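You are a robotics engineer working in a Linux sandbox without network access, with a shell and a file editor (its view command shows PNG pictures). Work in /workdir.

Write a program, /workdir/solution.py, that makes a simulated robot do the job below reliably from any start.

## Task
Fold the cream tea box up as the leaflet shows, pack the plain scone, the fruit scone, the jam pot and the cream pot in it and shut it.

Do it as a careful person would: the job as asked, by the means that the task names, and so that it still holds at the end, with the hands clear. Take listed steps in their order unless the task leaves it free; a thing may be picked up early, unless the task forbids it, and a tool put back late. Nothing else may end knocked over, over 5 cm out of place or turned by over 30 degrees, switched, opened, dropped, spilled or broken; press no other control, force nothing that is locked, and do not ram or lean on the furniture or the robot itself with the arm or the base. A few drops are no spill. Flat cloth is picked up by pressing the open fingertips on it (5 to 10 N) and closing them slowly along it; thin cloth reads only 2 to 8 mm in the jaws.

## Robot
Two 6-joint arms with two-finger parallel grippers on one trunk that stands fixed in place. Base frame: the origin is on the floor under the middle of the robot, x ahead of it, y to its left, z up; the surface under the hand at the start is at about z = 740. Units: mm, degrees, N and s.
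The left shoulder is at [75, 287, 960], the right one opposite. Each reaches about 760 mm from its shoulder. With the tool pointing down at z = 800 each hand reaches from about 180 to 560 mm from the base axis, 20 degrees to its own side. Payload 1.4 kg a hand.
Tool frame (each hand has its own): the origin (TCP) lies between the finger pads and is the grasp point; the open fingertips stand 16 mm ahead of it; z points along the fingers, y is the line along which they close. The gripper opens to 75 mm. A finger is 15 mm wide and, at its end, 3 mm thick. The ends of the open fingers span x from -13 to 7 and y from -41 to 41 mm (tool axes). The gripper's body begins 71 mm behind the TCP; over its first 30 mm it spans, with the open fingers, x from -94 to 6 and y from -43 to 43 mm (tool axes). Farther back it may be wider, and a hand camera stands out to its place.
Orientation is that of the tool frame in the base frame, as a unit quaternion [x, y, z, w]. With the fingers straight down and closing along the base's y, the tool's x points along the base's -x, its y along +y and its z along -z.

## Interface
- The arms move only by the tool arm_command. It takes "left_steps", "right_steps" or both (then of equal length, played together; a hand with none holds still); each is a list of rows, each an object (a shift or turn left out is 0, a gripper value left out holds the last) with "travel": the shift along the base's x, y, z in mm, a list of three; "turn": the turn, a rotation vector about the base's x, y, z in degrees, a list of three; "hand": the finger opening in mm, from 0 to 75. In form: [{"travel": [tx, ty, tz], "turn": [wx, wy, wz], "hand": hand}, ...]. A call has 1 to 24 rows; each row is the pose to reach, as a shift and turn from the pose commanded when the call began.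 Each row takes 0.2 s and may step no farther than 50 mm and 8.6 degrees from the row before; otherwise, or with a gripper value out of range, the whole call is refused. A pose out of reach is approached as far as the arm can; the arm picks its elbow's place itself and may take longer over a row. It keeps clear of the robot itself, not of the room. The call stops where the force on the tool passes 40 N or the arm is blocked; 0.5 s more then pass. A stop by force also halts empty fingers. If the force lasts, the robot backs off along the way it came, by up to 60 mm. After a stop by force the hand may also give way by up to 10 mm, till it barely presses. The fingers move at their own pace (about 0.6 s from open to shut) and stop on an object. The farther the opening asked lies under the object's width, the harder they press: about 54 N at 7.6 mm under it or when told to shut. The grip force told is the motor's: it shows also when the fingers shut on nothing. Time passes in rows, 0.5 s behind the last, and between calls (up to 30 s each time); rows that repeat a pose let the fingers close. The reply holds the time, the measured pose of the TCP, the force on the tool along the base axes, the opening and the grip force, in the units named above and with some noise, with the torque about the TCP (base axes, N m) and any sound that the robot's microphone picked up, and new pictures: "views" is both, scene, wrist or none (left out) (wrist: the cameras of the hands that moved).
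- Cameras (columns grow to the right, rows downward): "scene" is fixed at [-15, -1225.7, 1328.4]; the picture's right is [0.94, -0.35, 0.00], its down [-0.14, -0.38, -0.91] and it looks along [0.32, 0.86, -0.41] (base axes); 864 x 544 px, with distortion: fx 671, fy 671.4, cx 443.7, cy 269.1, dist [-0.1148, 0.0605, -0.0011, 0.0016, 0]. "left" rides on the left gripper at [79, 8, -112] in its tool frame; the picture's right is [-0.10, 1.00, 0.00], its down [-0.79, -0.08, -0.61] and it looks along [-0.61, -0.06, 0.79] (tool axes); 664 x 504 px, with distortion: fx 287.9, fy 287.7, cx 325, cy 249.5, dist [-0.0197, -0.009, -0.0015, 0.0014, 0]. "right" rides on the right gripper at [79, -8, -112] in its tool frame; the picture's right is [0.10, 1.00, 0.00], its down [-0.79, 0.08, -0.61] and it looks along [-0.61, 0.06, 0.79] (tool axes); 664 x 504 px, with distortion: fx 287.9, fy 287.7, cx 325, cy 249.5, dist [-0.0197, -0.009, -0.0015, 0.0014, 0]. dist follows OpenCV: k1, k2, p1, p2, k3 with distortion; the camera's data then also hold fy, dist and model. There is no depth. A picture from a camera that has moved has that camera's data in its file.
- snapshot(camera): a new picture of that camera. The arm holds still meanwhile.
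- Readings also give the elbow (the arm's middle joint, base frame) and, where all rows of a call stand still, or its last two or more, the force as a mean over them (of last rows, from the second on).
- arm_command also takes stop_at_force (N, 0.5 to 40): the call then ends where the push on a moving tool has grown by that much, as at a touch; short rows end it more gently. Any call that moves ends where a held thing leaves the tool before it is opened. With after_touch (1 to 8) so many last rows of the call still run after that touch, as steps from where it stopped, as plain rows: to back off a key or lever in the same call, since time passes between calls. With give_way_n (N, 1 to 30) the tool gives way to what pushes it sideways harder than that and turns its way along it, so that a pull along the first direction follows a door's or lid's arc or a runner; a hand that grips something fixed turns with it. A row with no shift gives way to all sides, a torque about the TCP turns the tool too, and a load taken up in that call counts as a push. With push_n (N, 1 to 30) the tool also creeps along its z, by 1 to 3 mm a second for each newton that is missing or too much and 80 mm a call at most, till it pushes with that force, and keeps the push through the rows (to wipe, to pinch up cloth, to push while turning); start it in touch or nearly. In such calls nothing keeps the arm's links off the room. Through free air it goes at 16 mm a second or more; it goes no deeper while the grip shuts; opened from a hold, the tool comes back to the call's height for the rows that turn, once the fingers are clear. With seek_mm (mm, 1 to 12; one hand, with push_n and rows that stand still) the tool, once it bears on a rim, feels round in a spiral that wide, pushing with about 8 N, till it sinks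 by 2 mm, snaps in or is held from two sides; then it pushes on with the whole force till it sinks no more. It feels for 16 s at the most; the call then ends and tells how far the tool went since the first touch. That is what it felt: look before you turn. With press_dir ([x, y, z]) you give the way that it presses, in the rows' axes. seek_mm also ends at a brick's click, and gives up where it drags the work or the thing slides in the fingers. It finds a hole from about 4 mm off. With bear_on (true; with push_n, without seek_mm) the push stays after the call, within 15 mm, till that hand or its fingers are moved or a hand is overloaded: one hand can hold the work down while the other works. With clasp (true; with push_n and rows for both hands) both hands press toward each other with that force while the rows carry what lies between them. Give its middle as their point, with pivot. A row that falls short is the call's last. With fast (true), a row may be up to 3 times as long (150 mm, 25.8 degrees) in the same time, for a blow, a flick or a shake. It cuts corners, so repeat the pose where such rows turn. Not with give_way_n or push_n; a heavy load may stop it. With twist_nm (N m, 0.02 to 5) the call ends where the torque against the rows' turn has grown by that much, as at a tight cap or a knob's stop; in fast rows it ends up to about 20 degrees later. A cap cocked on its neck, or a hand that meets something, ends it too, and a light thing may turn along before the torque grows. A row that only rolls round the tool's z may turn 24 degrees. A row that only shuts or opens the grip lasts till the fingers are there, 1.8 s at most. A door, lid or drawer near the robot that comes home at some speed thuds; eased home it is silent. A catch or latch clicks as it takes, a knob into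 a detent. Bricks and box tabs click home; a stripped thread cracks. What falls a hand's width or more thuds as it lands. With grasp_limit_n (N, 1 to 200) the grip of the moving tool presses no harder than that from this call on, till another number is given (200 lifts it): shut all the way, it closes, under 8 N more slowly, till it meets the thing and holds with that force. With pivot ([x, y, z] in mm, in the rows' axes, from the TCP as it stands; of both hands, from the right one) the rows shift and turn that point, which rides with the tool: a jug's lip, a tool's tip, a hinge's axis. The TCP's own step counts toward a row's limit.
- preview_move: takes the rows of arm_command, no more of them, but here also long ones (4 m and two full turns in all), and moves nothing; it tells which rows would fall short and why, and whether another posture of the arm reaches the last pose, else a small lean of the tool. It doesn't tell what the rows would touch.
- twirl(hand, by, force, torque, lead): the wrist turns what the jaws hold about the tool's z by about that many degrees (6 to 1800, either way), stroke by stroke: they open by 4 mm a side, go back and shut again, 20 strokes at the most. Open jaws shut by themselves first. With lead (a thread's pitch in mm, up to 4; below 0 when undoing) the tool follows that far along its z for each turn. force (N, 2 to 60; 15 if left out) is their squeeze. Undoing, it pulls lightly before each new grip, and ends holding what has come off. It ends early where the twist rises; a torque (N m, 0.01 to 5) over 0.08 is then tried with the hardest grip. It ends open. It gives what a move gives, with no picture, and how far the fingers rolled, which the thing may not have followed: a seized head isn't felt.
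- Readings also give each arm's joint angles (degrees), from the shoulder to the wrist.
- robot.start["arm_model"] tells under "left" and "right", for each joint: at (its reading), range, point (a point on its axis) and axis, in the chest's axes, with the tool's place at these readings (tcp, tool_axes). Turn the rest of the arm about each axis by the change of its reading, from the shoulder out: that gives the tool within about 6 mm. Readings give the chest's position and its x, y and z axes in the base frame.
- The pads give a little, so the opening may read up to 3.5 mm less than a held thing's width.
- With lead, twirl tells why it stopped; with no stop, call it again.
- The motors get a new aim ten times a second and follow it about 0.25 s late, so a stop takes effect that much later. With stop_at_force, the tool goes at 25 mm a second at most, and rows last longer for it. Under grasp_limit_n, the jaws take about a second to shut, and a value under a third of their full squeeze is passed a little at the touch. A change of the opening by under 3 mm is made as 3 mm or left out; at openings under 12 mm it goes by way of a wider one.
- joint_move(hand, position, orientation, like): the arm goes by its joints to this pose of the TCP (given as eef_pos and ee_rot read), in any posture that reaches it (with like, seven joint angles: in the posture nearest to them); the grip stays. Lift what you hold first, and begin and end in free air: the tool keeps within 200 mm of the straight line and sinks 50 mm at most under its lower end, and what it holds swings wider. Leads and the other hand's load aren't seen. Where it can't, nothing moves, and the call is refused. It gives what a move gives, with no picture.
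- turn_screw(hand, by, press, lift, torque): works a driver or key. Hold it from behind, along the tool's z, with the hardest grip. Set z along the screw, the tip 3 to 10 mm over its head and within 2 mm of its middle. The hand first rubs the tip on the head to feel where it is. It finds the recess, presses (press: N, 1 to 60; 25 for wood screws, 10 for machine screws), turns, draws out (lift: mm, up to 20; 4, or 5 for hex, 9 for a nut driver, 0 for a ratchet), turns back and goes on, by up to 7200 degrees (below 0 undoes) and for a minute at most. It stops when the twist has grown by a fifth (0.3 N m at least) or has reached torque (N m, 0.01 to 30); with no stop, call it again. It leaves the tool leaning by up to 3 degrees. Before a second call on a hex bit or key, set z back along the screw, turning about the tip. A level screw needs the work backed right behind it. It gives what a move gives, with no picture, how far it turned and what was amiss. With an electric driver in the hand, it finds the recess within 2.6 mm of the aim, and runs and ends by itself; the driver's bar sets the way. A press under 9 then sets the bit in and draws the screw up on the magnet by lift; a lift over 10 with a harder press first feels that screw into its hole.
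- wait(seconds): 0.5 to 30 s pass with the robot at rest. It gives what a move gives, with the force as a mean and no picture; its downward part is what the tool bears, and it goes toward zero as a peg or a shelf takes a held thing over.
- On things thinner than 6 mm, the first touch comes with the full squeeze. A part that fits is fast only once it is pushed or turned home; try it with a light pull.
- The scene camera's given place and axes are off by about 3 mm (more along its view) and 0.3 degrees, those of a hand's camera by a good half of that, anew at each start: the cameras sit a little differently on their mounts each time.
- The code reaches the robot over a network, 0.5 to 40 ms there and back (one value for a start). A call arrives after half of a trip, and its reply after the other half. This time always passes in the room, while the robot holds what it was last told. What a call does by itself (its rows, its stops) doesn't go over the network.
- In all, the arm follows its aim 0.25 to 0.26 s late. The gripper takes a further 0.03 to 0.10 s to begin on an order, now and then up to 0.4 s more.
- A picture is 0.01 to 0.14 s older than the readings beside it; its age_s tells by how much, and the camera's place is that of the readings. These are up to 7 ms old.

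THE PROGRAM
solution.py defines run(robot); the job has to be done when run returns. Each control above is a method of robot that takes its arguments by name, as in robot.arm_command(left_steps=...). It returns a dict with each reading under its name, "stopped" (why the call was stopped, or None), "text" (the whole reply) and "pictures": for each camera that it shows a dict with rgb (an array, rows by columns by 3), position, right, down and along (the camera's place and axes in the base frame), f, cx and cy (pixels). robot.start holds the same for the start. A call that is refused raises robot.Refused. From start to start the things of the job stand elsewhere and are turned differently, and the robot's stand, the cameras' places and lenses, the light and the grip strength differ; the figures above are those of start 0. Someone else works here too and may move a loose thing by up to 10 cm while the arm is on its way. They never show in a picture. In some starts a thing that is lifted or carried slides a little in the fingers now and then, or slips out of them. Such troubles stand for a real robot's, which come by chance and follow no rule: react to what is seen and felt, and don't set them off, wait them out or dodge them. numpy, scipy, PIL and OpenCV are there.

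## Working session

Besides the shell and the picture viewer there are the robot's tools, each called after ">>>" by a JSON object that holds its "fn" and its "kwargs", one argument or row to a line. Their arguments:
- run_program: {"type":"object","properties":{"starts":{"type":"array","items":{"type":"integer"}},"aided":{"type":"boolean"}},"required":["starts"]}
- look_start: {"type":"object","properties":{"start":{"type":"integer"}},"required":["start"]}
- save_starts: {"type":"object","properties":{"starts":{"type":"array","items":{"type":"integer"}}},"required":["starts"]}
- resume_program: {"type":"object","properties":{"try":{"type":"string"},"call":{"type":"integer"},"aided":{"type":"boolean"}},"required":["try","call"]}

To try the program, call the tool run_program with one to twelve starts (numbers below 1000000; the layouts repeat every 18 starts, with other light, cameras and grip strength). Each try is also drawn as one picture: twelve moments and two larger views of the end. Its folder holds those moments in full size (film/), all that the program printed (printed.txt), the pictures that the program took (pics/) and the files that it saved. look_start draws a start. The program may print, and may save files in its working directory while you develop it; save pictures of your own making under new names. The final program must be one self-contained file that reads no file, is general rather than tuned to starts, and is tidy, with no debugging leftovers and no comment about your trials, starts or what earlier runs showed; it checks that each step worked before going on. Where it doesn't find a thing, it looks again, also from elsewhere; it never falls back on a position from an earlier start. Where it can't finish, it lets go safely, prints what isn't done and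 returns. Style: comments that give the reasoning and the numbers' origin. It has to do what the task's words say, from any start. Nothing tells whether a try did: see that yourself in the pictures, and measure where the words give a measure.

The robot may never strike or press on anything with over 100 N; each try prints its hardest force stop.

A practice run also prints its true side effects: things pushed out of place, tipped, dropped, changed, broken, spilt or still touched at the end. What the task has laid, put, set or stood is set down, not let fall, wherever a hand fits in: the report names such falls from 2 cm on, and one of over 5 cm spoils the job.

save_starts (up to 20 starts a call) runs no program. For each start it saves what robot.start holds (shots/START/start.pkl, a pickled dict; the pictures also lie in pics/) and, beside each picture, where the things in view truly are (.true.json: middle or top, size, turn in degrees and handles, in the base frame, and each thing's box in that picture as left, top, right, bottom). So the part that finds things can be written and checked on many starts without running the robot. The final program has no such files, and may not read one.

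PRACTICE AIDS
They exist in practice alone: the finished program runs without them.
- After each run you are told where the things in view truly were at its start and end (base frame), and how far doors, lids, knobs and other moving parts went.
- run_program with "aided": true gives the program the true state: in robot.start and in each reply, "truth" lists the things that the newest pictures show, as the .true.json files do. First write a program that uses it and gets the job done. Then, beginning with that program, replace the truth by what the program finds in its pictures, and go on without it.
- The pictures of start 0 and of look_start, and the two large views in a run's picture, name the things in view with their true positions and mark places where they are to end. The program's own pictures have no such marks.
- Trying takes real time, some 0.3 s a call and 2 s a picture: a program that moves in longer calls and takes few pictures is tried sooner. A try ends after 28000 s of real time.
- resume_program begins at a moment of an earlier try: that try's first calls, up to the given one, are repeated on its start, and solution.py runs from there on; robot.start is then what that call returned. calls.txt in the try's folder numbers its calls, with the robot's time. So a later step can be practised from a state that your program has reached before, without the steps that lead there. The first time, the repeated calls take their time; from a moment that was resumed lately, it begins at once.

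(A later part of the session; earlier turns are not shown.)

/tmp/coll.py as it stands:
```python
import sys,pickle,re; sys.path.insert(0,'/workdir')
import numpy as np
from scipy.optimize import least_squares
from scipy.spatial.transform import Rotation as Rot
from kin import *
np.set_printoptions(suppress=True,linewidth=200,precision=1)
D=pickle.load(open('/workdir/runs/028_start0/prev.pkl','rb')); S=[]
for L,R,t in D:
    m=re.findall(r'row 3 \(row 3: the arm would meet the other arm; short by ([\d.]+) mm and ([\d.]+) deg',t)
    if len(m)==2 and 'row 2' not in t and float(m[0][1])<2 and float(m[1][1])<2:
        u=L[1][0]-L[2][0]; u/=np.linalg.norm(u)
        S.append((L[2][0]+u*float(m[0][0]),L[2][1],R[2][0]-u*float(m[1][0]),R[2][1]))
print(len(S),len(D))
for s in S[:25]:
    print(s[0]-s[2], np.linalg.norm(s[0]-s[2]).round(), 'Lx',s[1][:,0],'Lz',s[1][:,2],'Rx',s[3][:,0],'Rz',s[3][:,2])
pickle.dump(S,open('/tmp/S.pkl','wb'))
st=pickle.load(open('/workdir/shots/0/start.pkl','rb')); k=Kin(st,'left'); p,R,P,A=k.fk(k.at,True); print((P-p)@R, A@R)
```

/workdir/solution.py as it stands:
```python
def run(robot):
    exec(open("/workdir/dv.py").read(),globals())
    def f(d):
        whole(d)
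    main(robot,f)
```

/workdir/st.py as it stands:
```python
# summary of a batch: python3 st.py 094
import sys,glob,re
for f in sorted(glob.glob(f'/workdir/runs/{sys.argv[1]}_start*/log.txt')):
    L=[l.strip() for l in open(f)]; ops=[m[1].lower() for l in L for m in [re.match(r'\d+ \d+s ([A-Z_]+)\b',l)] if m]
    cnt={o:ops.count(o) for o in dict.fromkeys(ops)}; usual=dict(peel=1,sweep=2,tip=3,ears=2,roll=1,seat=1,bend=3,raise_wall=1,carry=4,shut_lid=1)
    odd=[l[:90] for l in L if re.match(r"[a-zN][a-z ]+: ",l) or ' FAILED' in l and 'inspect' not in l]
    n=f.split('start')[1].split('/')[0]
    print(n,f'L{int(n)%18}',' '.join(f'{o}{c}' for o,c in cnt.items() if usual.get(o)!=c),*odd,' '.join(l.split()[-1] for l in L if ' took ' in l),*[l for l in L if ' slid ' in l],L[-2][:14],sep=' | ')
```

```bash
cd /workdir; cp -r src src_142; python3 st.py 142; python3 au.py 142 | grep -v -e seat -e clinch; python3 lg.py 142_start295 0 260 | cut -c1-2600
```

```text
289 | L1 | slide1 haul2 nudge1 | 44.5 44.6 38.9 47.0 | The box is fol
290 | L2 | slide2 tip4 haul3 nudge2 | raise the near side: the card is not in the hand | 44.4 44.5 38.8 46.9 | The box is fol
291 | L3 | slide1 tip4 nudge1 seat2 haul1 | 45.6 42.6 38.6 46.8 | The box is fol
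292 | L4 | slide1 haul3 nudge1 carry5 | pack the cream pot: stopped in row 6 (right hand): the held thing left the tool; the comma | 42.0 44.7 39.0 46.8 46.8 | The box is fol
293 | L5 | slide2 nudge1 haul1 | 44.0 44.7 38.1 46.2 | The box is fol
294 | L6 | slide1 haul2 nudge1 | 43.9 43.5 39.1 46.7 | The box is fol
295 | L7 | peel2 slide2 haul3 nudge1 | raise the sides: the box is not to be seen | 120 305s    approach FAILED [ 2 10] box[374.3  61. ] -6.0 err[-2.4 -0.2] 0.1 RS=36/1 LS=3/ | raise the far side: the box is not where it was | 43.4 44.2 38.6 46.8 | The box is fol
296 | L8 | slide1 haul3 nudge1 | 44.4 44.4 38.8 46.8 | The box is fol
297 | L9 | slide1 nudge1 haul2 | 39.8 43.2 38.4 46.7 | The box is fol
== joint
  raise_wall:522<fold_back* n=9 med=9.4 4.1r4[2]@289/251 4.6r4[2]@292/282 5.9r4[2]@294/249
  retreat:150<perform n=1 med=4.8 4.8r4[0]@295/58
  inspect:117<take_stock* n=1 med=4.8 4.8r4[0]@295/60
  inspect:117<fold_back* n=9 med=12.8 5.2r4[0]@293/260 6.0r4[0]@292/294 9.0r4[0]@289/263
  raise_wall:530<fold_back n=9 med=13.3 5.2r4[0]@293/258 6.0r4[0]@292/292 9.0r4[0]@289/261
  survey:62<take_stock* n=9 med=8.9 6.5l4[0]@289/1 7.4l4[0]@290/1 7.8l4[0]@296/1
  ears:406<fold_ears n=9 med=13.6 7.5l3[1]@295/225 10.1l4[2]@297/113 12.4l3[1]@290/171
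== stretch
  carry:171<stow n=9 med=96 7l[0]@296/407 20l[0]@290/457 51r[0]@292/468
  carry:175<stow n=9 med=87 7l[0]@296/409 20l[0]@290/459 69l[0]@297/381
  aim_at:107<carry* n=9 med=99 8l[2]@296/400 30l[2]@290/450 48r[2]@292/461
  inspect:117<stow* n=1 med=8 8r[0]@292/473
== apart
  inspect:117<fold_side* n=9 med=-4 -13[1]@290/80 -12[1]@294/62 -5[0]@295/151
  rise:140<let_go n=9 med=-4 -11[0]@296/208 -8[0]@297/178 -6[0]@294/203
  inspect:117<fold_front* n=9 med=-1 -7[1]@297/192 -7[1]@296/222 -7[1]@291/229
  let_go:262<sweep n=9 med=10 4[1]@296/60 9[1]@291/60 9[1]@297/60
  ears:406<fold_ears n=9 med=11 5[9]@291/255 6[9]@294/219 9[9]@297/220
  tip:367<start n=9 med=27 7[5]@291/150 24[5]@295/246 25[5]@293/141
== trunk
  bend:560<fold_flap n=9 med=8 3r[0]@290/403 4r[0]@289/326 5r[0]@295/436
12 survey (328,103) -13.1 edge 0 [-0.2 0.6 -1.2] [0.8 0 -3 ] | 12 PEEL | 12 SLIDE [374 62] | 23 i [78 86] (375,61) -5.9 | floor -0.3 | held LS=27 BW=8 | held LS=46 BW=15 | 49 i FAILED [6 16] (374,60) -5.9 LS=15/13? | 53 i FAILED [6 16 8 7] (374,60) -5.9 | 56 i FAILED [8 6 4] (374,60) -5.9 | 63 i FAILED [13 15] (374,60) -5.9 | 67 i [39 51 22 29] (377,61) -6.3 LS=-0/13? | 71 i FAILED [12 13] (377,61) -6.3 | 75 i FAILED [12 13 20 18] (377,61) -6.3 | 78 i [43 41 26] (373,60) -6.2 RS=35/1 RBE=3/0 | 82 i FAILED [21 11] (373,60) -6.2 RS=35/1 | 86 i [52 37 43 40] (373,62) -6.1 RS=34/1 RBE=6/0 FW=5/2 LW=-3/2? | 90 i FAILED [23 25] (373,62) -6.1 RS=34/1 RBE=6/0 LW=-3/2 | 94 i FAILED [23 25 11 9] (373,62) -6.1 RS=34/1 RBE=6/0 | 97 i [39 44 25] (373,61) -6.0 RS=36/1 RBE=2/0 LID=3/0 | 101 i FAILED [5 31] (373,61) -6.0 RS=36/1 | 105 i [39 50 48 52] (372,61) -6.0 RS=36/1 LS=2/13? BW=7/2 LID=-4/0 RW=39/0 | 109 i FAILED [21 19] (372,61) -6.0 RS=36/1 BW=7/2 LID=-4/0 RW=39/0 LW=-4/2 | 113 i FAILED [21 19 32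 29] (372,61) -6.0 RS=36/1 BW=7/2 LID=-4/0 RW=39/0 | 116 i [51 52 32] box[374.3 61 ] -6.0 RS=36/1 LBE=3/0? BW=7/2 FL=22/-0 RW=40/0 | 116 PEEL | 120 a FAILED [2 10] box[374.3 61 ] -6.0 RS=36/1 LS=3/13 BW=7/2 | 127 i [76 61] (377,62) -5.9 RS=6/1 LS=14/18 LFE=3/0? FW=1/1 BW=2/1 LW=3/1 | 127 SWEEP left 1 146 | 127 SLIDE [353 68] | 131 a [67 45] (376,62) -6.0 RS=3/1? LS=25/18? LBE=-0/0? FL=15/-0 RW=37/0 | 138 i [87 83] (356,69) -2.0 LS=17/18? FL=2/0? RW=35/0 | held LS=147 LFE=-28 LBE=-28 | 154 i [89 91] (354,69) -1.4 LS=88/87 LFE=-13/-13 LBE=-12/-13 | 154 TIP left 1 45 46 | held RS=44 BW=16 RW=3 | 174 i [92 82] (355,68) -1.6 RS=19/18 RBE=-1/1 LID=-1/-1 RW=31/2 | 174 SWEEP right -1 150 | 174 HAUL [380 80] 44 | 178 a [85 82] (355,68) -1.6 RW=26/2 | 188 i [83 82] (381,77) -4.1 RW=19/1 | 192 a [77 40] (381,77) -4.1 RW=8/1 | held RS=146 RFE=-28 RBE=-28 | 204 i [87 89] box[381.9 78 ] -3.8 RS=87/87 RFE=-13/-13 RBE=-13/-13 RW=1/1 | 204 EARS left [-1, 1] 142 | 204 HAUL [365 80] 44 | 218 i [92 93] (364,78) -0.3 | held RS=81 RFE=143 | held RS=80 LS=78 RFE=85 LFE=144 | 238 i [85 90] box[364.5 78 ] -0.3 RS=81/80 LS=80/78? RFE=86/85 LFE=86/85 | 238 TIP right -1 -62 33 | held RS=89 FW=33 | 258 i [88 89] (362,82) -0.0 RS=88/87 FW=12/12 | 258 NUDGE 1 0
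```

```bash
cd /workdir; ls; wc -l src/*.py; cat stub.sh
```

```text
__pycache__
au.py
coll.py
dev.py
dev2.py
dv.py
ed.py
ev.py
fc.py
fe.py
feas.py
kin.py
lays.py
lg.py
m1.py
m2.py
mock.py
ops.py
oracle.py
pics
rm.py
runs
safe1.py
safe2.py
sc.sh
sheet.py
shots
sl.py
sl2.py
solution.py
src
src_094
src_102
src_107
src_117
src_118
src_124
src_126
src_135
src_137
src_142
st.py
start0
stub.sh
t1.py
t2.py
tl.sh
tray.py
tw.py
vd.py
vis.py
x1.py
x2.py
x3.py
   352 src/a_core.py
   488 src/b_sight.py
   605 src/c_fold.py
   199 src/d_pack.py
   231 src/e_job.py
  1875 total
#!/bin/bash
# ./stub.sh "body of f(d)" [state]
printf 'def run(robot):\n    exec(open("/workdir/dv.py").read(),globals())\n    def f(d):\n        %s\n    main(robot,f%s)\n' "$1" "${2:+,'$2'}" > /workdir/solution.py
```

```bash
cd /workdir; cat src/a_core.py src/b_sight.py
```

```text
"""Fold the cream tea box from its flat blank, pack the scones and the pots, and shut it.

The arms' readings lie millimetres and degrees from the truth, so the blank serves as a gauge: a model of its
panels is fitted to the pictures of both hand cameras, and each fit gives the box's pose, the creases' angles and
the arms' own faults. The soft joints serve as springs: to push with some force, a hand is sent beyond its
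place by as much as the joints give. The sizes of card and food were measured in the pictures, and the forces
with the arms. Units are mm, degrees, N and s.
"""
import collections
import contextlib
import itertools
import math
import re

import cv2
import numpy as np
from scipy.optimize import least_squares
from scipy.spatial.transform import Rotation

TABLE = 740.0                       # height of the table top
CARD = 2.7                          # thickness of the card
X, Y, Z = np.eye(3)
DOWN = np.diag([-1.0, 1.0, -1.0])   # fingers straight down, closing along y
TIP = np.array([0.0, 0.0, 16.0])    # the fingertips in the tool frame
HANDS = ('left', 'right')
SIGN = {'left': 1, 'right': -1}     # the side of the base's y that a hand lives on
OTHER = {'left': 'right', 'right': 'left'}


class Trouble(Exception):
    """A step did not work."""


def vec(*v):
    return np.array(v, float)


def unit(v):
    return v / np.linalg.norm(v)


def cos_sin(degrees):
    return math.cos(math.radians(degrees)), math.sin(math.radians(degrees))


def turn(axis, degrees):
    """Rotation matrix about a unit axis."""
    (c, s), (x, y, z) = cos_sin(degrees), axis
    k = np.array([[0, -z, y], [z, 0, -x], [-y, x, 0]])
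    return np.eye(3) + s * k + (1 - c) * k @ k


def from_rotvec(degrees):
    return Rotation.from_rotvec(degrees, degrees=True).as_matrix()


def to_rotvec(R):
    return Rotation.from_matrix(R).as_rotvec(degrees=True)


def orthonormal(M):
    u, _, v = np.linalg.svd(M)
    return u @ v


class Pose:
    """Place p and axes R of a tool or a frame; for a tool also the opening w (None: keep it)."""

    def __init__(self, p, R, w=None):
        self.p, self.R, self.w = np.array(p, float), R, w

    def at(self, point):
        return self.p + np.asarray(point, float) @ self.R.T

    def local(self, point):
        return (np.asarray(point, float) - self.p) @ self.R

    def shifted(self, by):
        return Pose(self.p + by, self.R, self.w)

    def seen_from(self, frame):
        return Pose(frame.local(self.p), frame.R.T @ self.R, self.w)

    def placed_in(self, frame):
        return Pose(frame.at(self.p), frame.R @ self.R, self.w)

    def opened(self, w):
        return Pose(self.p, self.R, w)

    def tool(self, place, R, point=TIP, w=None):
        """The tool pose that puts a point of the tool at a place; place and R are given in this frame."""
        R = self.R @ R
        return Pose(self.at(place) - R @ point, R, w)

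    @property
    def yaw(self):
        return math.degrees(math.atan2(self.R[1, 0], self.R[0, 0]))


# ---------------------------------------------------------------- arms

class Arm:
    """One arm: its chain, its latest readings and how far these lie from the truth."""

    JOINTS = [0, 1, 3, 4, 5, 6]     # the third of the seven readings belongs to no joint
    # Give of the joints in degrees per N m, from the lag under load: servo plus the flex that no reading shows.
    FLEX = vec(0.05, 0.05, 0.17, 1.1, 0.5, 0.5)
    GIVE = np.degrees(1 / vec(200, 350, 250, 15, 15, 9)) + FLEX
    # The faults that part the readings from the truth: joint offsets (6, degrees), sag under the arm's own weight
    # (4, degrees per N m), shifts of the shoulder and of the tool (3 + 3, mm), and the camera's shift and turn on
    # its mount (3 mm + 3 degrees). Each has a usual value and a spread.
    USUAL = np.r_[np.zeros(6), FLEX[1:5], np.zeros(12)]
    SPREAD = np.r_[1, 1, 1.5, 1.5, 1.5, 4, 0.05, 0.1, 0.4, 0.4, [5] * 3, [1.5] * 3, [2] * 3, [0.2] * 3]

    def __init__(self, start, hand):
        model, chest = start['arm_model'][hand], vec(*start['chest position'])
        self.hand = hand
        self.home = np.array(model['at'], float)[self.JOINTS]
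        self.range = np.array(model['range'], float)[self.JOINTS]
        self.points = np.array(model['point'], float)[self.JOINTS] + chest
        self.axes = np.array([unit(a) for a in np.array(model['axis'], float)[self.JOINTS]])
        self.tool = Pose(chest + model['tcp'], orthonormal(np.array(model['tool_axes'], float).T))
        self.fault = self.USUAL
        self.read(start)
        self.command = self.reading

    def read(self, reply):
        h = self.hand
        self.reading = Pose(reply[h + '_eef_pos'], Rotation.from_quat(reply[h + '_ee_rot']).as_matrix())
        self.q = np.array(reply[h + '_joint angles'], float)[self.JOINTS]
        self.force = np.array(reply[h + '_contact_force'], float)
        self.width = reply[h + '_width']

    def chain(self, q):
        """The tool's pose and each joint's point and axis at the joint angles q."""
        R, t, points, axes = np.eye(3), np.zeros(3), [], []
        for point, axis, angle in zip(self.points, self.axes, q - self.home):
            points.append(R @ point + t)
            axes.append(R @ axis)
            r = turn(axis, angle)
            t, R = t + R @ (point - r @ point), R @ r
        return Pose(R @ self.tool.p + t, R @ self.tool.R), np.array(points), np.array(axes)

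    def solve(self, pose, q=None):
        """Joint angles for a pose, and the degrees left to the nearest joint end (below 0: out of reach)."""
        q = self.home if q is None else q
        for _ in range(40):
            now, points, axes = self.chain(q)
            miss = np.r_[pose.p - now.p, 200 * np.radians(to_rotvec(pose.R @ now.R.T))]
            if np.abs(miss).max() < 0.1:
                return q, min((q - self.range[:, 0]).min(), (self.range[:, 1] - q).min())
            J = np.r_[np.cross(axes, now.p - points).T, 200 * axes.T]
            step = np.degrees(np.linalg.solve(J.T @ J + 25 * np.eye(6), J.T @ miss))
            q = q + step * min(1, 20 / np.abs(step).max())
        return q, -np.linalg.norm(miss)

    def stretch(self, pose):
        """The distance from shoulder to wrist at a pose, by the arm's model: 516 mm when the elbow is straight."""
        # The last two axes meet at this point of the tool, 74 mm from the wrist's first axis in the arm's plane.
        cross = pose.at((-44, 0, -166)) - self.points[0]
        out = unit(cross * (1, 1, 0))
        wrist = cross - 74 * unit(out * (out @ pose.R[:, 2]) + Z * pose.R[2, 2])
        return np.linalg.norm(wrist - 20 * out - 41 * Z)

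    def effects(self, q):
        """6 x 16 matrix: how the first 16 faults shift (mm) and turn (degrees) the tool at the angles q."""
        pose, points, axes = self.chain(q)
        # Rough masses (kg) and centres of the links give the weight's torque on each joint.
        links = [(1, 1.2, (points[1] + points[2]) / 2), (2, 1.0, (points[2] + points[3]) / 2),
                 (3, 0.4, points[3]), (4, 0.4, points[4]), (5, 0.7, pose.at((-44, 0, -90)))]
        torque = [sum(m * np.cross(c - points[j], -9.81e-3 * Z) @ axes[j] for k, m, c in links if k >= j)
                  for j in range(1, 5)]
        J = np.r_[np.radians(np.cross(axes, pose.p - points)).T, axes.T]
        return np.c_[J, J[:, 1:5] * torque, np.eye(6, 3), np.eye(6, 3) @ pose.R]

    def camera_effects(self, camera):
        """How all the faults shift and turn the hand's camera, which is now read to be at that place."""
        effects = self.effects(self.q)
        effects[:3] += np.radians(np.cross(effects[3:].T, camera - self.reading.p)).T
        return np.c_[effects, np.kron(np.eye(2), self.reading.R)]

    def corrected(self, pose, q, way=1):
        """The true pose for a read one (way 1), or the reading for a true one (way -1)."""
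        e = way * self.effects(q) @ self.fault[:16]
        return Pose(pose.p + e[:3], from_rotvec(e[3:]) @ pose.R, pose.w)

    @property
    def pose(self):
        return self.corrected(self.reading, self.q)

    @property
    def aim(self):
        return self.corrected(self.command, self.q).opened(None)

    def as_read(self, pose):
        return self.corrected(pose, self.solve(pose, self.q)[0], -1)

    def pushing(self, pose, force, point=TIP):
        """The pose to command so that the soft arm stands at `pose` while `point` pushes with `force`."""
        q = self.solve(pose, self.q)[0]
        now, points, axes = self.chain(q)
        bent = self.chain(q + self.GIVE * (np.cross(axes, now.at(point) - points) @ force) / 1000)[0]
        return Pose(pose.p + bent.p - now.p, bent.R @ now.R.T @ pose.R, pose.w)


class Body:
    """Moves both arms through true poses."""

    SAFE = TABLE + 68               # fingertips at this height clear the open tray and all the food

    def __init__(self, robot):
        self.robot = robot
        self.arms = {h: Arm(robot.start, h) for h in HANDS}
        self.clicks = 0

    def note(self, reply):
        for arm in self.arms.values():
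            arm.read(reply)
        self.clicks += ' '.join(re.findall(r'heard:.*', reply['text'])).count('click')
        return reply

    def rows(self, hand, poses):
        now = self.arms[hand].command
        return [dict(travel=(p.p - now.p).tolist(), turn=to_rotvec(p.R @ now.R.T).tolist(),
                     **({} if p.w is None else {'hand': float(p.w)})) for p in poses]

    def paths(self, goals):
        """Goals (a pose or a list for each hand) as lists of equal length, in terms of the readings."""
        goals = {h: g if isinstance(g, list) else [g] for h, g in goals.items()}
        n = max(map(len, goals.values()))
        paths = {h: [self.arms[h].as_read(p) for p in g] for h, g in goals.items()}
        # Should a nearly straight arm sag through, it could not be led back.
        if any(self.arms[h].stretch(pose) > 513 for h in paths for pose in paths[h]):
            raise Trouble('an arm does not reach so far')
        return {h: p + p[-1:] * (n - len(p)) for h, p in paths.items()}

    def move(self, goals, step=12, twist=4, rest=0, carrying=False, **options):
        """Straight lines through the goals at `step` mm and `twist` degrees a row, then `rest` rows still."""
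        poses = {h: p + p[-1:] * rest for h, p in self.cut(self.paths(goals), step, twist).items()}
        idle = {h: arm.reading for h, arm in self.arms.items() if h not in goals}
        while any(poses.values()):
            part = {h: p[:24] for h, p in poses.items()}
            reply = self.note(self.robot.arm_command(**{h + '_steps': self.rows(h, p) for h, p in part.items()},
                                                     **options))
            stopped, short = reply['stopped'], [h for h in part if h + ' hand out of reach' in reply['text']]
            aims = {h: part[h][-1] if h in part else arm.command for h, arm in self.arms.items()}
            for h, arm in self.arms.items():
                # A call that was cut short leaves the command where the hand has got to, a stop that of both hands.
                # An idle hand that was pressing has eased back since, unless it was the cause.
                stood = idle[h] if h in idle and f'({h} hand)' not in (stopped or '') else arm.reading
                arm.command = stood if stopped or h in short else aims[h]
            if stopped and 'left the tool' in stopped and not carrying:
                # Card that touched both fingers for a moment counts as a held thing; the move goes on.
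                row = int(re.search(r'stopped in row (\d+)', reply['text']).group(1))
                left = len(next(iter(poses.values()))) - row + 1
                poses = self.cut({h: poses[h][-left:] if h in poses else [aims[h].opened(None)] * left for h in HANDS},
                                 step, twist)
            elif stopped or short:
                raise Trouble(stopped or f'the {short[0]} hand could not get there')
            else:
                poses = {h: p[24:] for h, p in poses.items()}

    def cut(self, paths, step, twist):
        """The paths, from the present commands on, cut into rows."""
        last = {h: self.arms[h].command for h in paths}
        poses = {h: [] for h in paths}
        for goal in (dict(zip(paths, g)) for g in zip(*paths.values())):
            spin = {h: to_rotvec(goal[h].R @ last[h].R.T) for h in goal}
            n = math.ceil(max(max(np.linalg.norm(goal[h].p - last[h].p) / step, np.linalg.norm(spin[h]) / twist, 0.1)
                              for h in goal) - 1e-6)
            for h in goal:
                poses[h] += [Pose(last[h].p + (goal[h].p - last[h].p) * i / n,
                                  from_rotvec(spin[h] * i / n) @ last[h].R, goal[h].w) for i in range(1, n + 1)]
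            last = goal
        return poses

    def possible(self, goals):
        try:
            paths = self.paths(goals)
        except Trouble:
            return False
        reply = self.robot.preview_move(**{h + '_steps': self.rows(h, p) for h, p in paths.items()})
        return 'fall short' not in reply['text']

    @staticmethod
    def raised(pose, height=SAFE):
        return pose.shifted(Z * max(0, height - pose.at(TIP)[2]))

    def eased(self, hand, pose):
        """A pose in free air, leant toward the shoulder until the elbow is bent and no joint is near its end."""
        arm = self.arms[hand]
        axis = unit(np.cross(Z, arm.points[0] - pose.p))
        for lean in 0, 6, 12, 18, 24:
            leant = Pose(pose.p, turn(axis, lean) @ pose.R, pose.w)
            read = arm.as_read(leant)
            if arm.stretch(read) < 511 and arm.solve(read, arm.q)[1] > 4:
                return leant
        return pose

    def routes(self, goals, heights):
        """Ways from here to the goals: up, across and down; first straight, then with the hands ever more apart."""
        for apart in (None, 0, 60, 130):
            way = {}
            for h, goal in goals.items():
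                now, goal = self.arms[h].aim, goal[0] if isinstance(goal, list) else goal
                a, b = (self.eased(h, self.raised(p, heights.get(h, self.SAFE))) for p in (now, goal))
                # The wrist cannot roll through half a turn from DOWN, so a wide roll goes by way of the middle.
                rolls = [Pose(p.p, p.R @ DOWN).yaw for p in (a, b)]
                half = (turn(Z, sum(rolls) / 2) @ DOWN if abs(rolls[0] - rolls[1]) > 100 else
                        from_rotvec(to_rotvec(b.R @ a.R.T) / 2) @ a.R)
                across = [Pose((a.p + b.p) / 2, half, goal.w)]
                if apart is not None:
                    # Between x = 300 and 390 a hand is clear of the trunk and well within reach.
                    across = [p.shifted(vec(np.clip(p.p[0], 300, 390) - p.p[0], SIGN[h] * apart, 0))
                              for p in [a] + across + [b]]
                way[h] = [a] + across + [b, goal]
            yield way

< truncated lines 319-589 >
...ght = (score - 0.85 * score.max()).clip(1e-9) * (np.linalg.norm(grid - best, axis=2) < 10)
        return np.tensordot(weight, grid, 2) / weight.sum(), score.max()

    def fingertip(self, guess):
        """The pixel of the fingertip that points up the picture near the guess, or None."""
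        grid = guess + np.stack(np.meshgrid(np.arange(-16, 16, 0.25), np.arange(-12, 22, 0.25)), -1)
        red = self.sample(self.rgb, grid)[..., 0]
        finger, behind = np.percentile(red, 12), np.median(red[:40])
        count, labels = cv2.connectedComponents((red < (finger + behind) / 2).astype(np.uint8))
        rows, columns = np.nonzero(labels == np.bincount(labels[-1], minlength=count + 1)[1:].argmax() + 1)
        if behind < 2.2 * finger or not len(rows) or rows.min() == 0:
            return None
        # The tip is 3 mm, some 6 pixels, wide: its top 3 pixels cover about 18.
        top = rows < rows.min() + 12
        return grid[0, 0] + vec(columns[top].mean(), rows[top].mean()) / 4 if 10 < top.sum() / 16 < 26 else None


class Sight:
    """Keeps the box's pose, its creases' angles and the robot's faults in step with the pictures."""

    SLOTS = {'left': slice(0, 22), 'right': slice(22, 44), 'scene': slice(44, 50)}
    FINGERTIP = vec(4.5, 39.55, 16)    # what a hand's camera sees as the end of an open finger

    def __init__(self, arms):
        self.arms, self.card, self.levers = arms, Card(), {}
        self.box = self.kept = None     # the pose being worked out, and the one that the last look ended with
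        self.angles = dict.fromkeys(self.card.names[1:], 0.0)
        self.locked = {'far tab', 'near tab'}   # creases that cannot move
        self.faults = np.r_[Arm.USUAL, Arm.USUAL, np.zeros(6)]
        # Covariance of the faults and of the box's x, y and yaw.
        self.doubt = np.diag(np.r_[Arm.SPREAD, Arm.SPREAD, [4] * 3, [0.3] * 3, 30, 30, 10] ** 2)
        for hand, arm in arms.items():
            arm.fault = self.faults[self.SLOTS[hand]]

    def view(self, camera, picture):
        view, arm = View(picture, np.zeros((6, len(self.faults)))), self.arms.get(camera)
        if arm:
            # The camera's place is reckoned from the tool's, so that the two cannot drift apart.
            lever = self.levers.setdefault(camera, view.given.local(arm.reading.p))
            view.given.p = arm.reading.p - view.given.R @ lever
        view.slope[:, self.SLOTS[camera]] = arm.camera_effects(view.given.p) if arm else np.eye(6)
        view.aim(self.faults)
        return view

    def mount(self, hand, view):
        """Learn from the open fingertips in its picture how a hand's camera sits."""
        arm, mount = self.arms[hand], np.arange(len(self.faults))[self.SLOTS[hand]][-6:]
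        view.camera = view.given
        tips = arm.reading.at([self.FINGERTIP * (1, k, 1) for k in (-1, 1)])
        guesses = view.project(tips)
        found = [view.fingertip(guess) for guess in guesses]
        if arm.width > 74 and all(pixel is not None for pixel in found):
            J = np.zeros((4, len(self.doubt)))
            J[:, mount] = view.rates(tips.repeat(2, 0), np.tile(np.eye(2), (2, 1)))[1] @ view.slope[:, mount]
            gain = self.doubt @ J.T @ np.linalg.inv(J @ self.doubt @ J.T + 0.5 ** 2 * np.eye(4))
            self.faults += gain[:-3] @ ((found - guesses).ravel() - J[:, :-3] @ self.faults)
            self.doubt -= gain @ J @ self.doubt
        view.aim(self.faults)

    def release(self, box):
        """Forget where the box was; it is now somewhere near this pose."""
        self.box = self.kept = box
        self.doubt[-3:], self.doubt[:, -3:] = 0, 0
        self.doubt[-3:, -3:] = np.diag(vec(30, 30, 10) ** 2)

    def align(self, view, shift, swing):
        """Shift and turn a view's camera, whose place is not yet known well, until it sees the box where it is."""
        box = self.search([view], self.box, shift, swing)[0]
        view.own += np.r_[self.box.at(box.local(view.camera.p)) - view.camera.p, 0, 0, self.box.yaw - box.yaw]
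        view.aim(self.faults)

    def search(self, views, box, shift, swing, leave=()):
        """The pose within `shift` mm and `swing` degrees of the box that best puts card inside its outline and
        table outside, and the share of the outline where that holds."""
        counts = self.card.unmoved(leave)
        for margin, step, twist in ((8, 10, 3), (3, 2.5, 0.75)):
            frames = self.card.frames(box, self.angles)
            grid = np.arange(-shift, shift + 0.1, step)
            shifts = np.stack(np.meshgrid(grid, grid, 0), -1).reshape(-1, 3).astype(np.float32)
            turns = np.arange(-swing, swing + 0.1, twist)
            score, count = np.zeros((len(turns), len(shifts))), 1
            for view in views:
                places, panel, _, out, _ = self.card.edges(frames, view, anywhere=True)
                out = margin * out @ view.camera.R[:, :2].T
                (_, white, _), (depth, *_) = (self.card.cast(frames, view.camera.p, places + k * out - view.camera.p)
                                              for k in (-1, 1))
                pairs = np.stack([places - out, places + out])[:, white & np.isinf(depth) & counts[panel]][:, ::2]
                colour = np.log(view.tint.clip(1.05, 1.6)) / math.log(1.6 / 1.05)    # card less wood gives 1
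                colour = np.where(np.isnan(view.white), np.nan, colour).astype(np.float32)
                for i, angle in enumerate(turns):
                    turned = box.p + (pairs - box.p) @ turn(Z, angle).T
                    inner, outer = (view.sample(colour, view.project(shifts[:, None] + p)) for p in turned)
                    score[i] += np.nansum(inner - outer, 1)
                count += pairs.shape[1]
            i, k = np.unravel_index(score.argmax(), score.shape)
            box, shift, swing = Pose(box.p + shifts[k], turn(Z, turns[i]) @ box.R), step, twist
        return box, score.max() / count

    def scan(self, views, trials):
        """Of the trial angles, adopt those whose edges the views show best."""
        def score(trial):
            frames = self.card.frames(self.box, {**self.angles, **trial})
            total = 0
            for view in views:
                _, _, pixels, out, sure = self.card.edges(frames, view)
                offset, clear = view.steps(pixels, out, 2.5)
                merit = np.minimum(clear, 0.6) * (1 - (offset / 4) ** 2) - 0.25
                total += np.nansum(np.where(sure, merit, merit.clip(-0.05)))
            return total

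        self.angles.update(max(trials, key=score))

    def fit(self, views, radii, leave=(), learn=True):
        """Bring faults, pose and angles into the best agreement with the edges, seeking these ever nearer.
        Panels swung by the creases in `leave` don't count. Gives the share of edges met in each view."""
        names, n = self.card.names, len(self.faults)
        first = n + 2 + len(names)
        # Unknowns: faults, box (x, y, yaw), angles, each view's own twist. A crease that was folded creeps.
        creep = [0.01 if name in self.locked else 0.5 if abs(self.angles[name]) < 3 else 3 for name in names[1:]]
        prior = np.diag(np.r_[np.zeros(n), 0.3, 0.3, 0.1, creep, ([0.8] * 3 + [0.2] * 3) * len(views)] ** 2)
        prior[:n + 3, :n + 3] += self.doubt
        weight, faults = np.linalg.inv(prior), self.faults.copy()
        moved = np.r_[np.zeros(first), np.ravel([view.own for view in views])]
        moved[n:n + 3] = *(self.box.p - self.kept.p)[:2], to_rotvec(self.box.R @ self.kept.R.T)[2]
        counts = self.card.unmoved(leave)
        for radius in radii:
            R, t = frames = self.card.frames(self.box, self.angles)
            axes, hinges = np.einsum('pij,pj->pi', R, self.card.axes), np.einsum('pij,pj->pi', R, self.card.hinges) + t
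            axes[0], hinges[0] = Z, self.box.p
            rows, misses, shares = [], [], []
            for i, view in enumerate(views):
                places, panel, pixels, out, sure = self.card.edges(frames, view)
                offset, clear = view.steps(pixels, out, radius)
                k = (clear > 0.3) & counts[panel]
                met = k & (np.abs(offset) < 1.2)
                shares.append(met.sum() / ((np.isfinite(clear) & counts[panel] & (sure | met)).sum() + 10))
                rate, twist = view.rates(places[k], out[k])
                swing = np.einsum('npi,ni->np', np.cross(axes, places[k, None] - hinges), rate)
                J = np.zeros((k.sum(), len(moved)))
                J[:, :first] = np.c_[twist @ view.slope, rate[:, :2], np.radians(swing) * self.card.carries[panel[k]]]
                J[:, first + 6 * i:first + 6 * i + 6] = twist
                rows.append(J)
                misses.append(offset[k])
            J, miss, step = np.concatenate(rows), np.concatenate(misses), np.zeros(len(moved))
            scale = max(0.6, radius / 4)
            for _ in range(4):
                # Cauchy weights: an edge that belongs to something else pulls hardly at all.
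                trust = 1 / (scale ** 2 + (miss - J @ step) ** 2) / 2
                normal = J.T @ (J * trust[:, None]) + weight
                step = np.linalg.solve(normal, J.T @ (trust * miss) - weight @ moved)
            moved += step
            self.box = Pose(self.box.p + (*step[n:n + 2], 0), turn(Z, step[n + 2]) @ self.box.R)
            for name, change in zip(names[1:], step[n + 3:first]):
                self.angles[name] = max(self.angles[name] + change, -60 if ' ear' in name else -4)
            for view, own in zip(views, moved[first:].reshape(-1, 6)):
                view.own = own.copy()
                view.aim(faults + moved[:n])
        if learn:
            self.faults += moved[:n]
            self.kept, self.doubt = self.box, np.linalg.inv(normal)[:n + 3, :n + 3]
        else:
            for view in views:
                view.own += view.slope @ moved[:n]
        return shares

    def guess(self, views, name):
        """Find a crease's angle anew, by trying all that it can have."""
        low, high = (-60, 130) if ' ear' in name else (-6, 110)
        step = math.degrees(4 / self.card.reach(name))
        if name == 'lid':
            # The back wall bears the greater moment, so the lid's own crease is never folded much farther.
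            self.scan(views, [{'back wall': wall, name: angle}
                              for wall in range(0, 95, 8) for angle in np.arange(low, wall + 12, 1.5 * step)])
        elif name == 'inner wall':
            # The wall's three creases are seen as one shape: unrolled, sprung back part of the way, or rolled in.
            shapes = (0, 0), (25, 10), (42, 10), (55, 10), (55, 25), (55, 40), (55, 55)
            self.scan(views, [{'front wall': wall, 'wall top': top, name: inner} for wall, (top, inner) in
                              [*itertools.product(range(0, 95, 4), shapes), (89, (80, 99))]])
        else:
            self.scan(views, [{name: angle} for angle in np.arange(low, high, step)])

    def update(self, views, creases, need):
        """Take in new views, with the angles of these creases unknown, if the two best show `need` of their edges."""
        angles, kept, doubt = dict(self.angles), self.kept, self.doubt

        def reset():
            self.angles.update(angles)
            self.box, self.kept, self.doubt = kept, kept, doubt.copy()
            for view in views:
                view.own[:] = 0
                view.aim(self.faults)

        def trial(box=None):
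            reset()
            if box:
                self.release(box)
            self.fit(views, (9, 6, 3), creases, learn=False)
            for i, name in enumerate(creases):
                self.guess(views, name)
                if name == 'lid':       # the wings and the flap are small, and can be told only on a well-placed lid
                    self.fit(views, (4, 3, 2), creases[i + 1:], learn=False)
            return np.mean(sorted(self.fit(views, (4, 3, 2), learn=False))[-2:])

        share = trial()
        if share < 0.8:
            reset()
            moved = trial(self.search(views, kept, 120, 21, creases)[0])
            # A low camera hardly tells how far off the box is: one that was not touched is presumed to lie still.
            touched = doubt[-1, -1] > 50
            share = moved if moved > (share if touched else max(share + 0.15, 0.55)) else trial()
        # A search may light on the leaflet or a tray, so a box that seems to lie far off has to fit well.
        if share < need or share < 0.6 and np.linalg.norm(self.box.p - kept.p) > 40:
            reset()
            return False
        self.fit(views, (2, 2))
        return True


class Room:
    """The table seen from above: where its near edge runs and how much free space there is at each place."""

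    CELL = 3
    XS, YS = np.arange(150, 720, CELL), np.arange(-630, 630, CELL)

    def __init__(self, sight, views):
        grid = level(self.XS, self.YS, TABLE)
        tints, rises = [], []
        for view in views:
            pixels = view.project(grid)
            tints.append(view.sample(np.where(view.dark, np.nan, view.tint).astype(np.float32), pixels))
            # The floor is wood too, but darker and duller than the table.
            red, _, blue = np.moveaxis(view.sample(view.rgb, pixels), 2, 0)
            glow = np.where(tints[-1] < 1.45, np.log(np.maximum(red - blue, 5)), np.nan)[:, np.abs(self.YS) < 450]
            rises.append(np.mean([np.roll(glow, -i, 0) - np.roll(glow, i, 0) for i in (1, 2, 3)], 0).clip(-0.5, 0.5))
        rises = np.concatenate(rises, 1)[3:np.searchsorted(self.XS, sight.box.p[0])]
        rise = np.nansum(rises, 1) / (np.isfinite(rises).sum(1) + 60)
        # The grain gives steps of up to 0.07, the edge 0.25 or more. An edge out of view is too near to matter.
        self.edge = self.XS[rise.argmax() + 3] if rise.max() > 0.14 else 0
        above = sight.box.p + 5000 * Z
        blank = sight.card.cast(sight.card.frames(sight.box, sight.angles), above, (grid - above).reshape(-1, 3))[0]
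        blank = cv2.dilate(np.isfinite(blank).reshape(grid.shape[:2]).astype(np.uint8), np.ones((3, 3)))
        # Whatever most views don't show as wood is in the way, unless it is the blank or lies off the table.
        taken = (np.ma.median(np.ma.masked_invalid(tints), 0).filled(0) > 1.33) & (blank == 0)
        taken[self.XS < self.edge] = False
        taken = cv2.morphologyEx(taken.astype(np.uint8), cv2.MORPH_OPEN, np.ones((5, 5)))
        taken = cv2.morphologyEx(taken, cv2.MORPH_CLOSE, np.ones((19, 19)))     # food may pass for wood
        inside, outside = (cv2.distanceTransform(mask, cv2.DIST_L2, 5) for mask in (taken, 1 - taken))
        self.free = self.CELL * (outside - inside)

    def clearance(self, places):
        cells = np.rint((places[:, :2] - (self.XS[0], self.YS[0])) / self.CELL).astype(int)
        return self.free[tuple(cells.clip(0, np.array(self.free.shape) - 1).T)].min()
```

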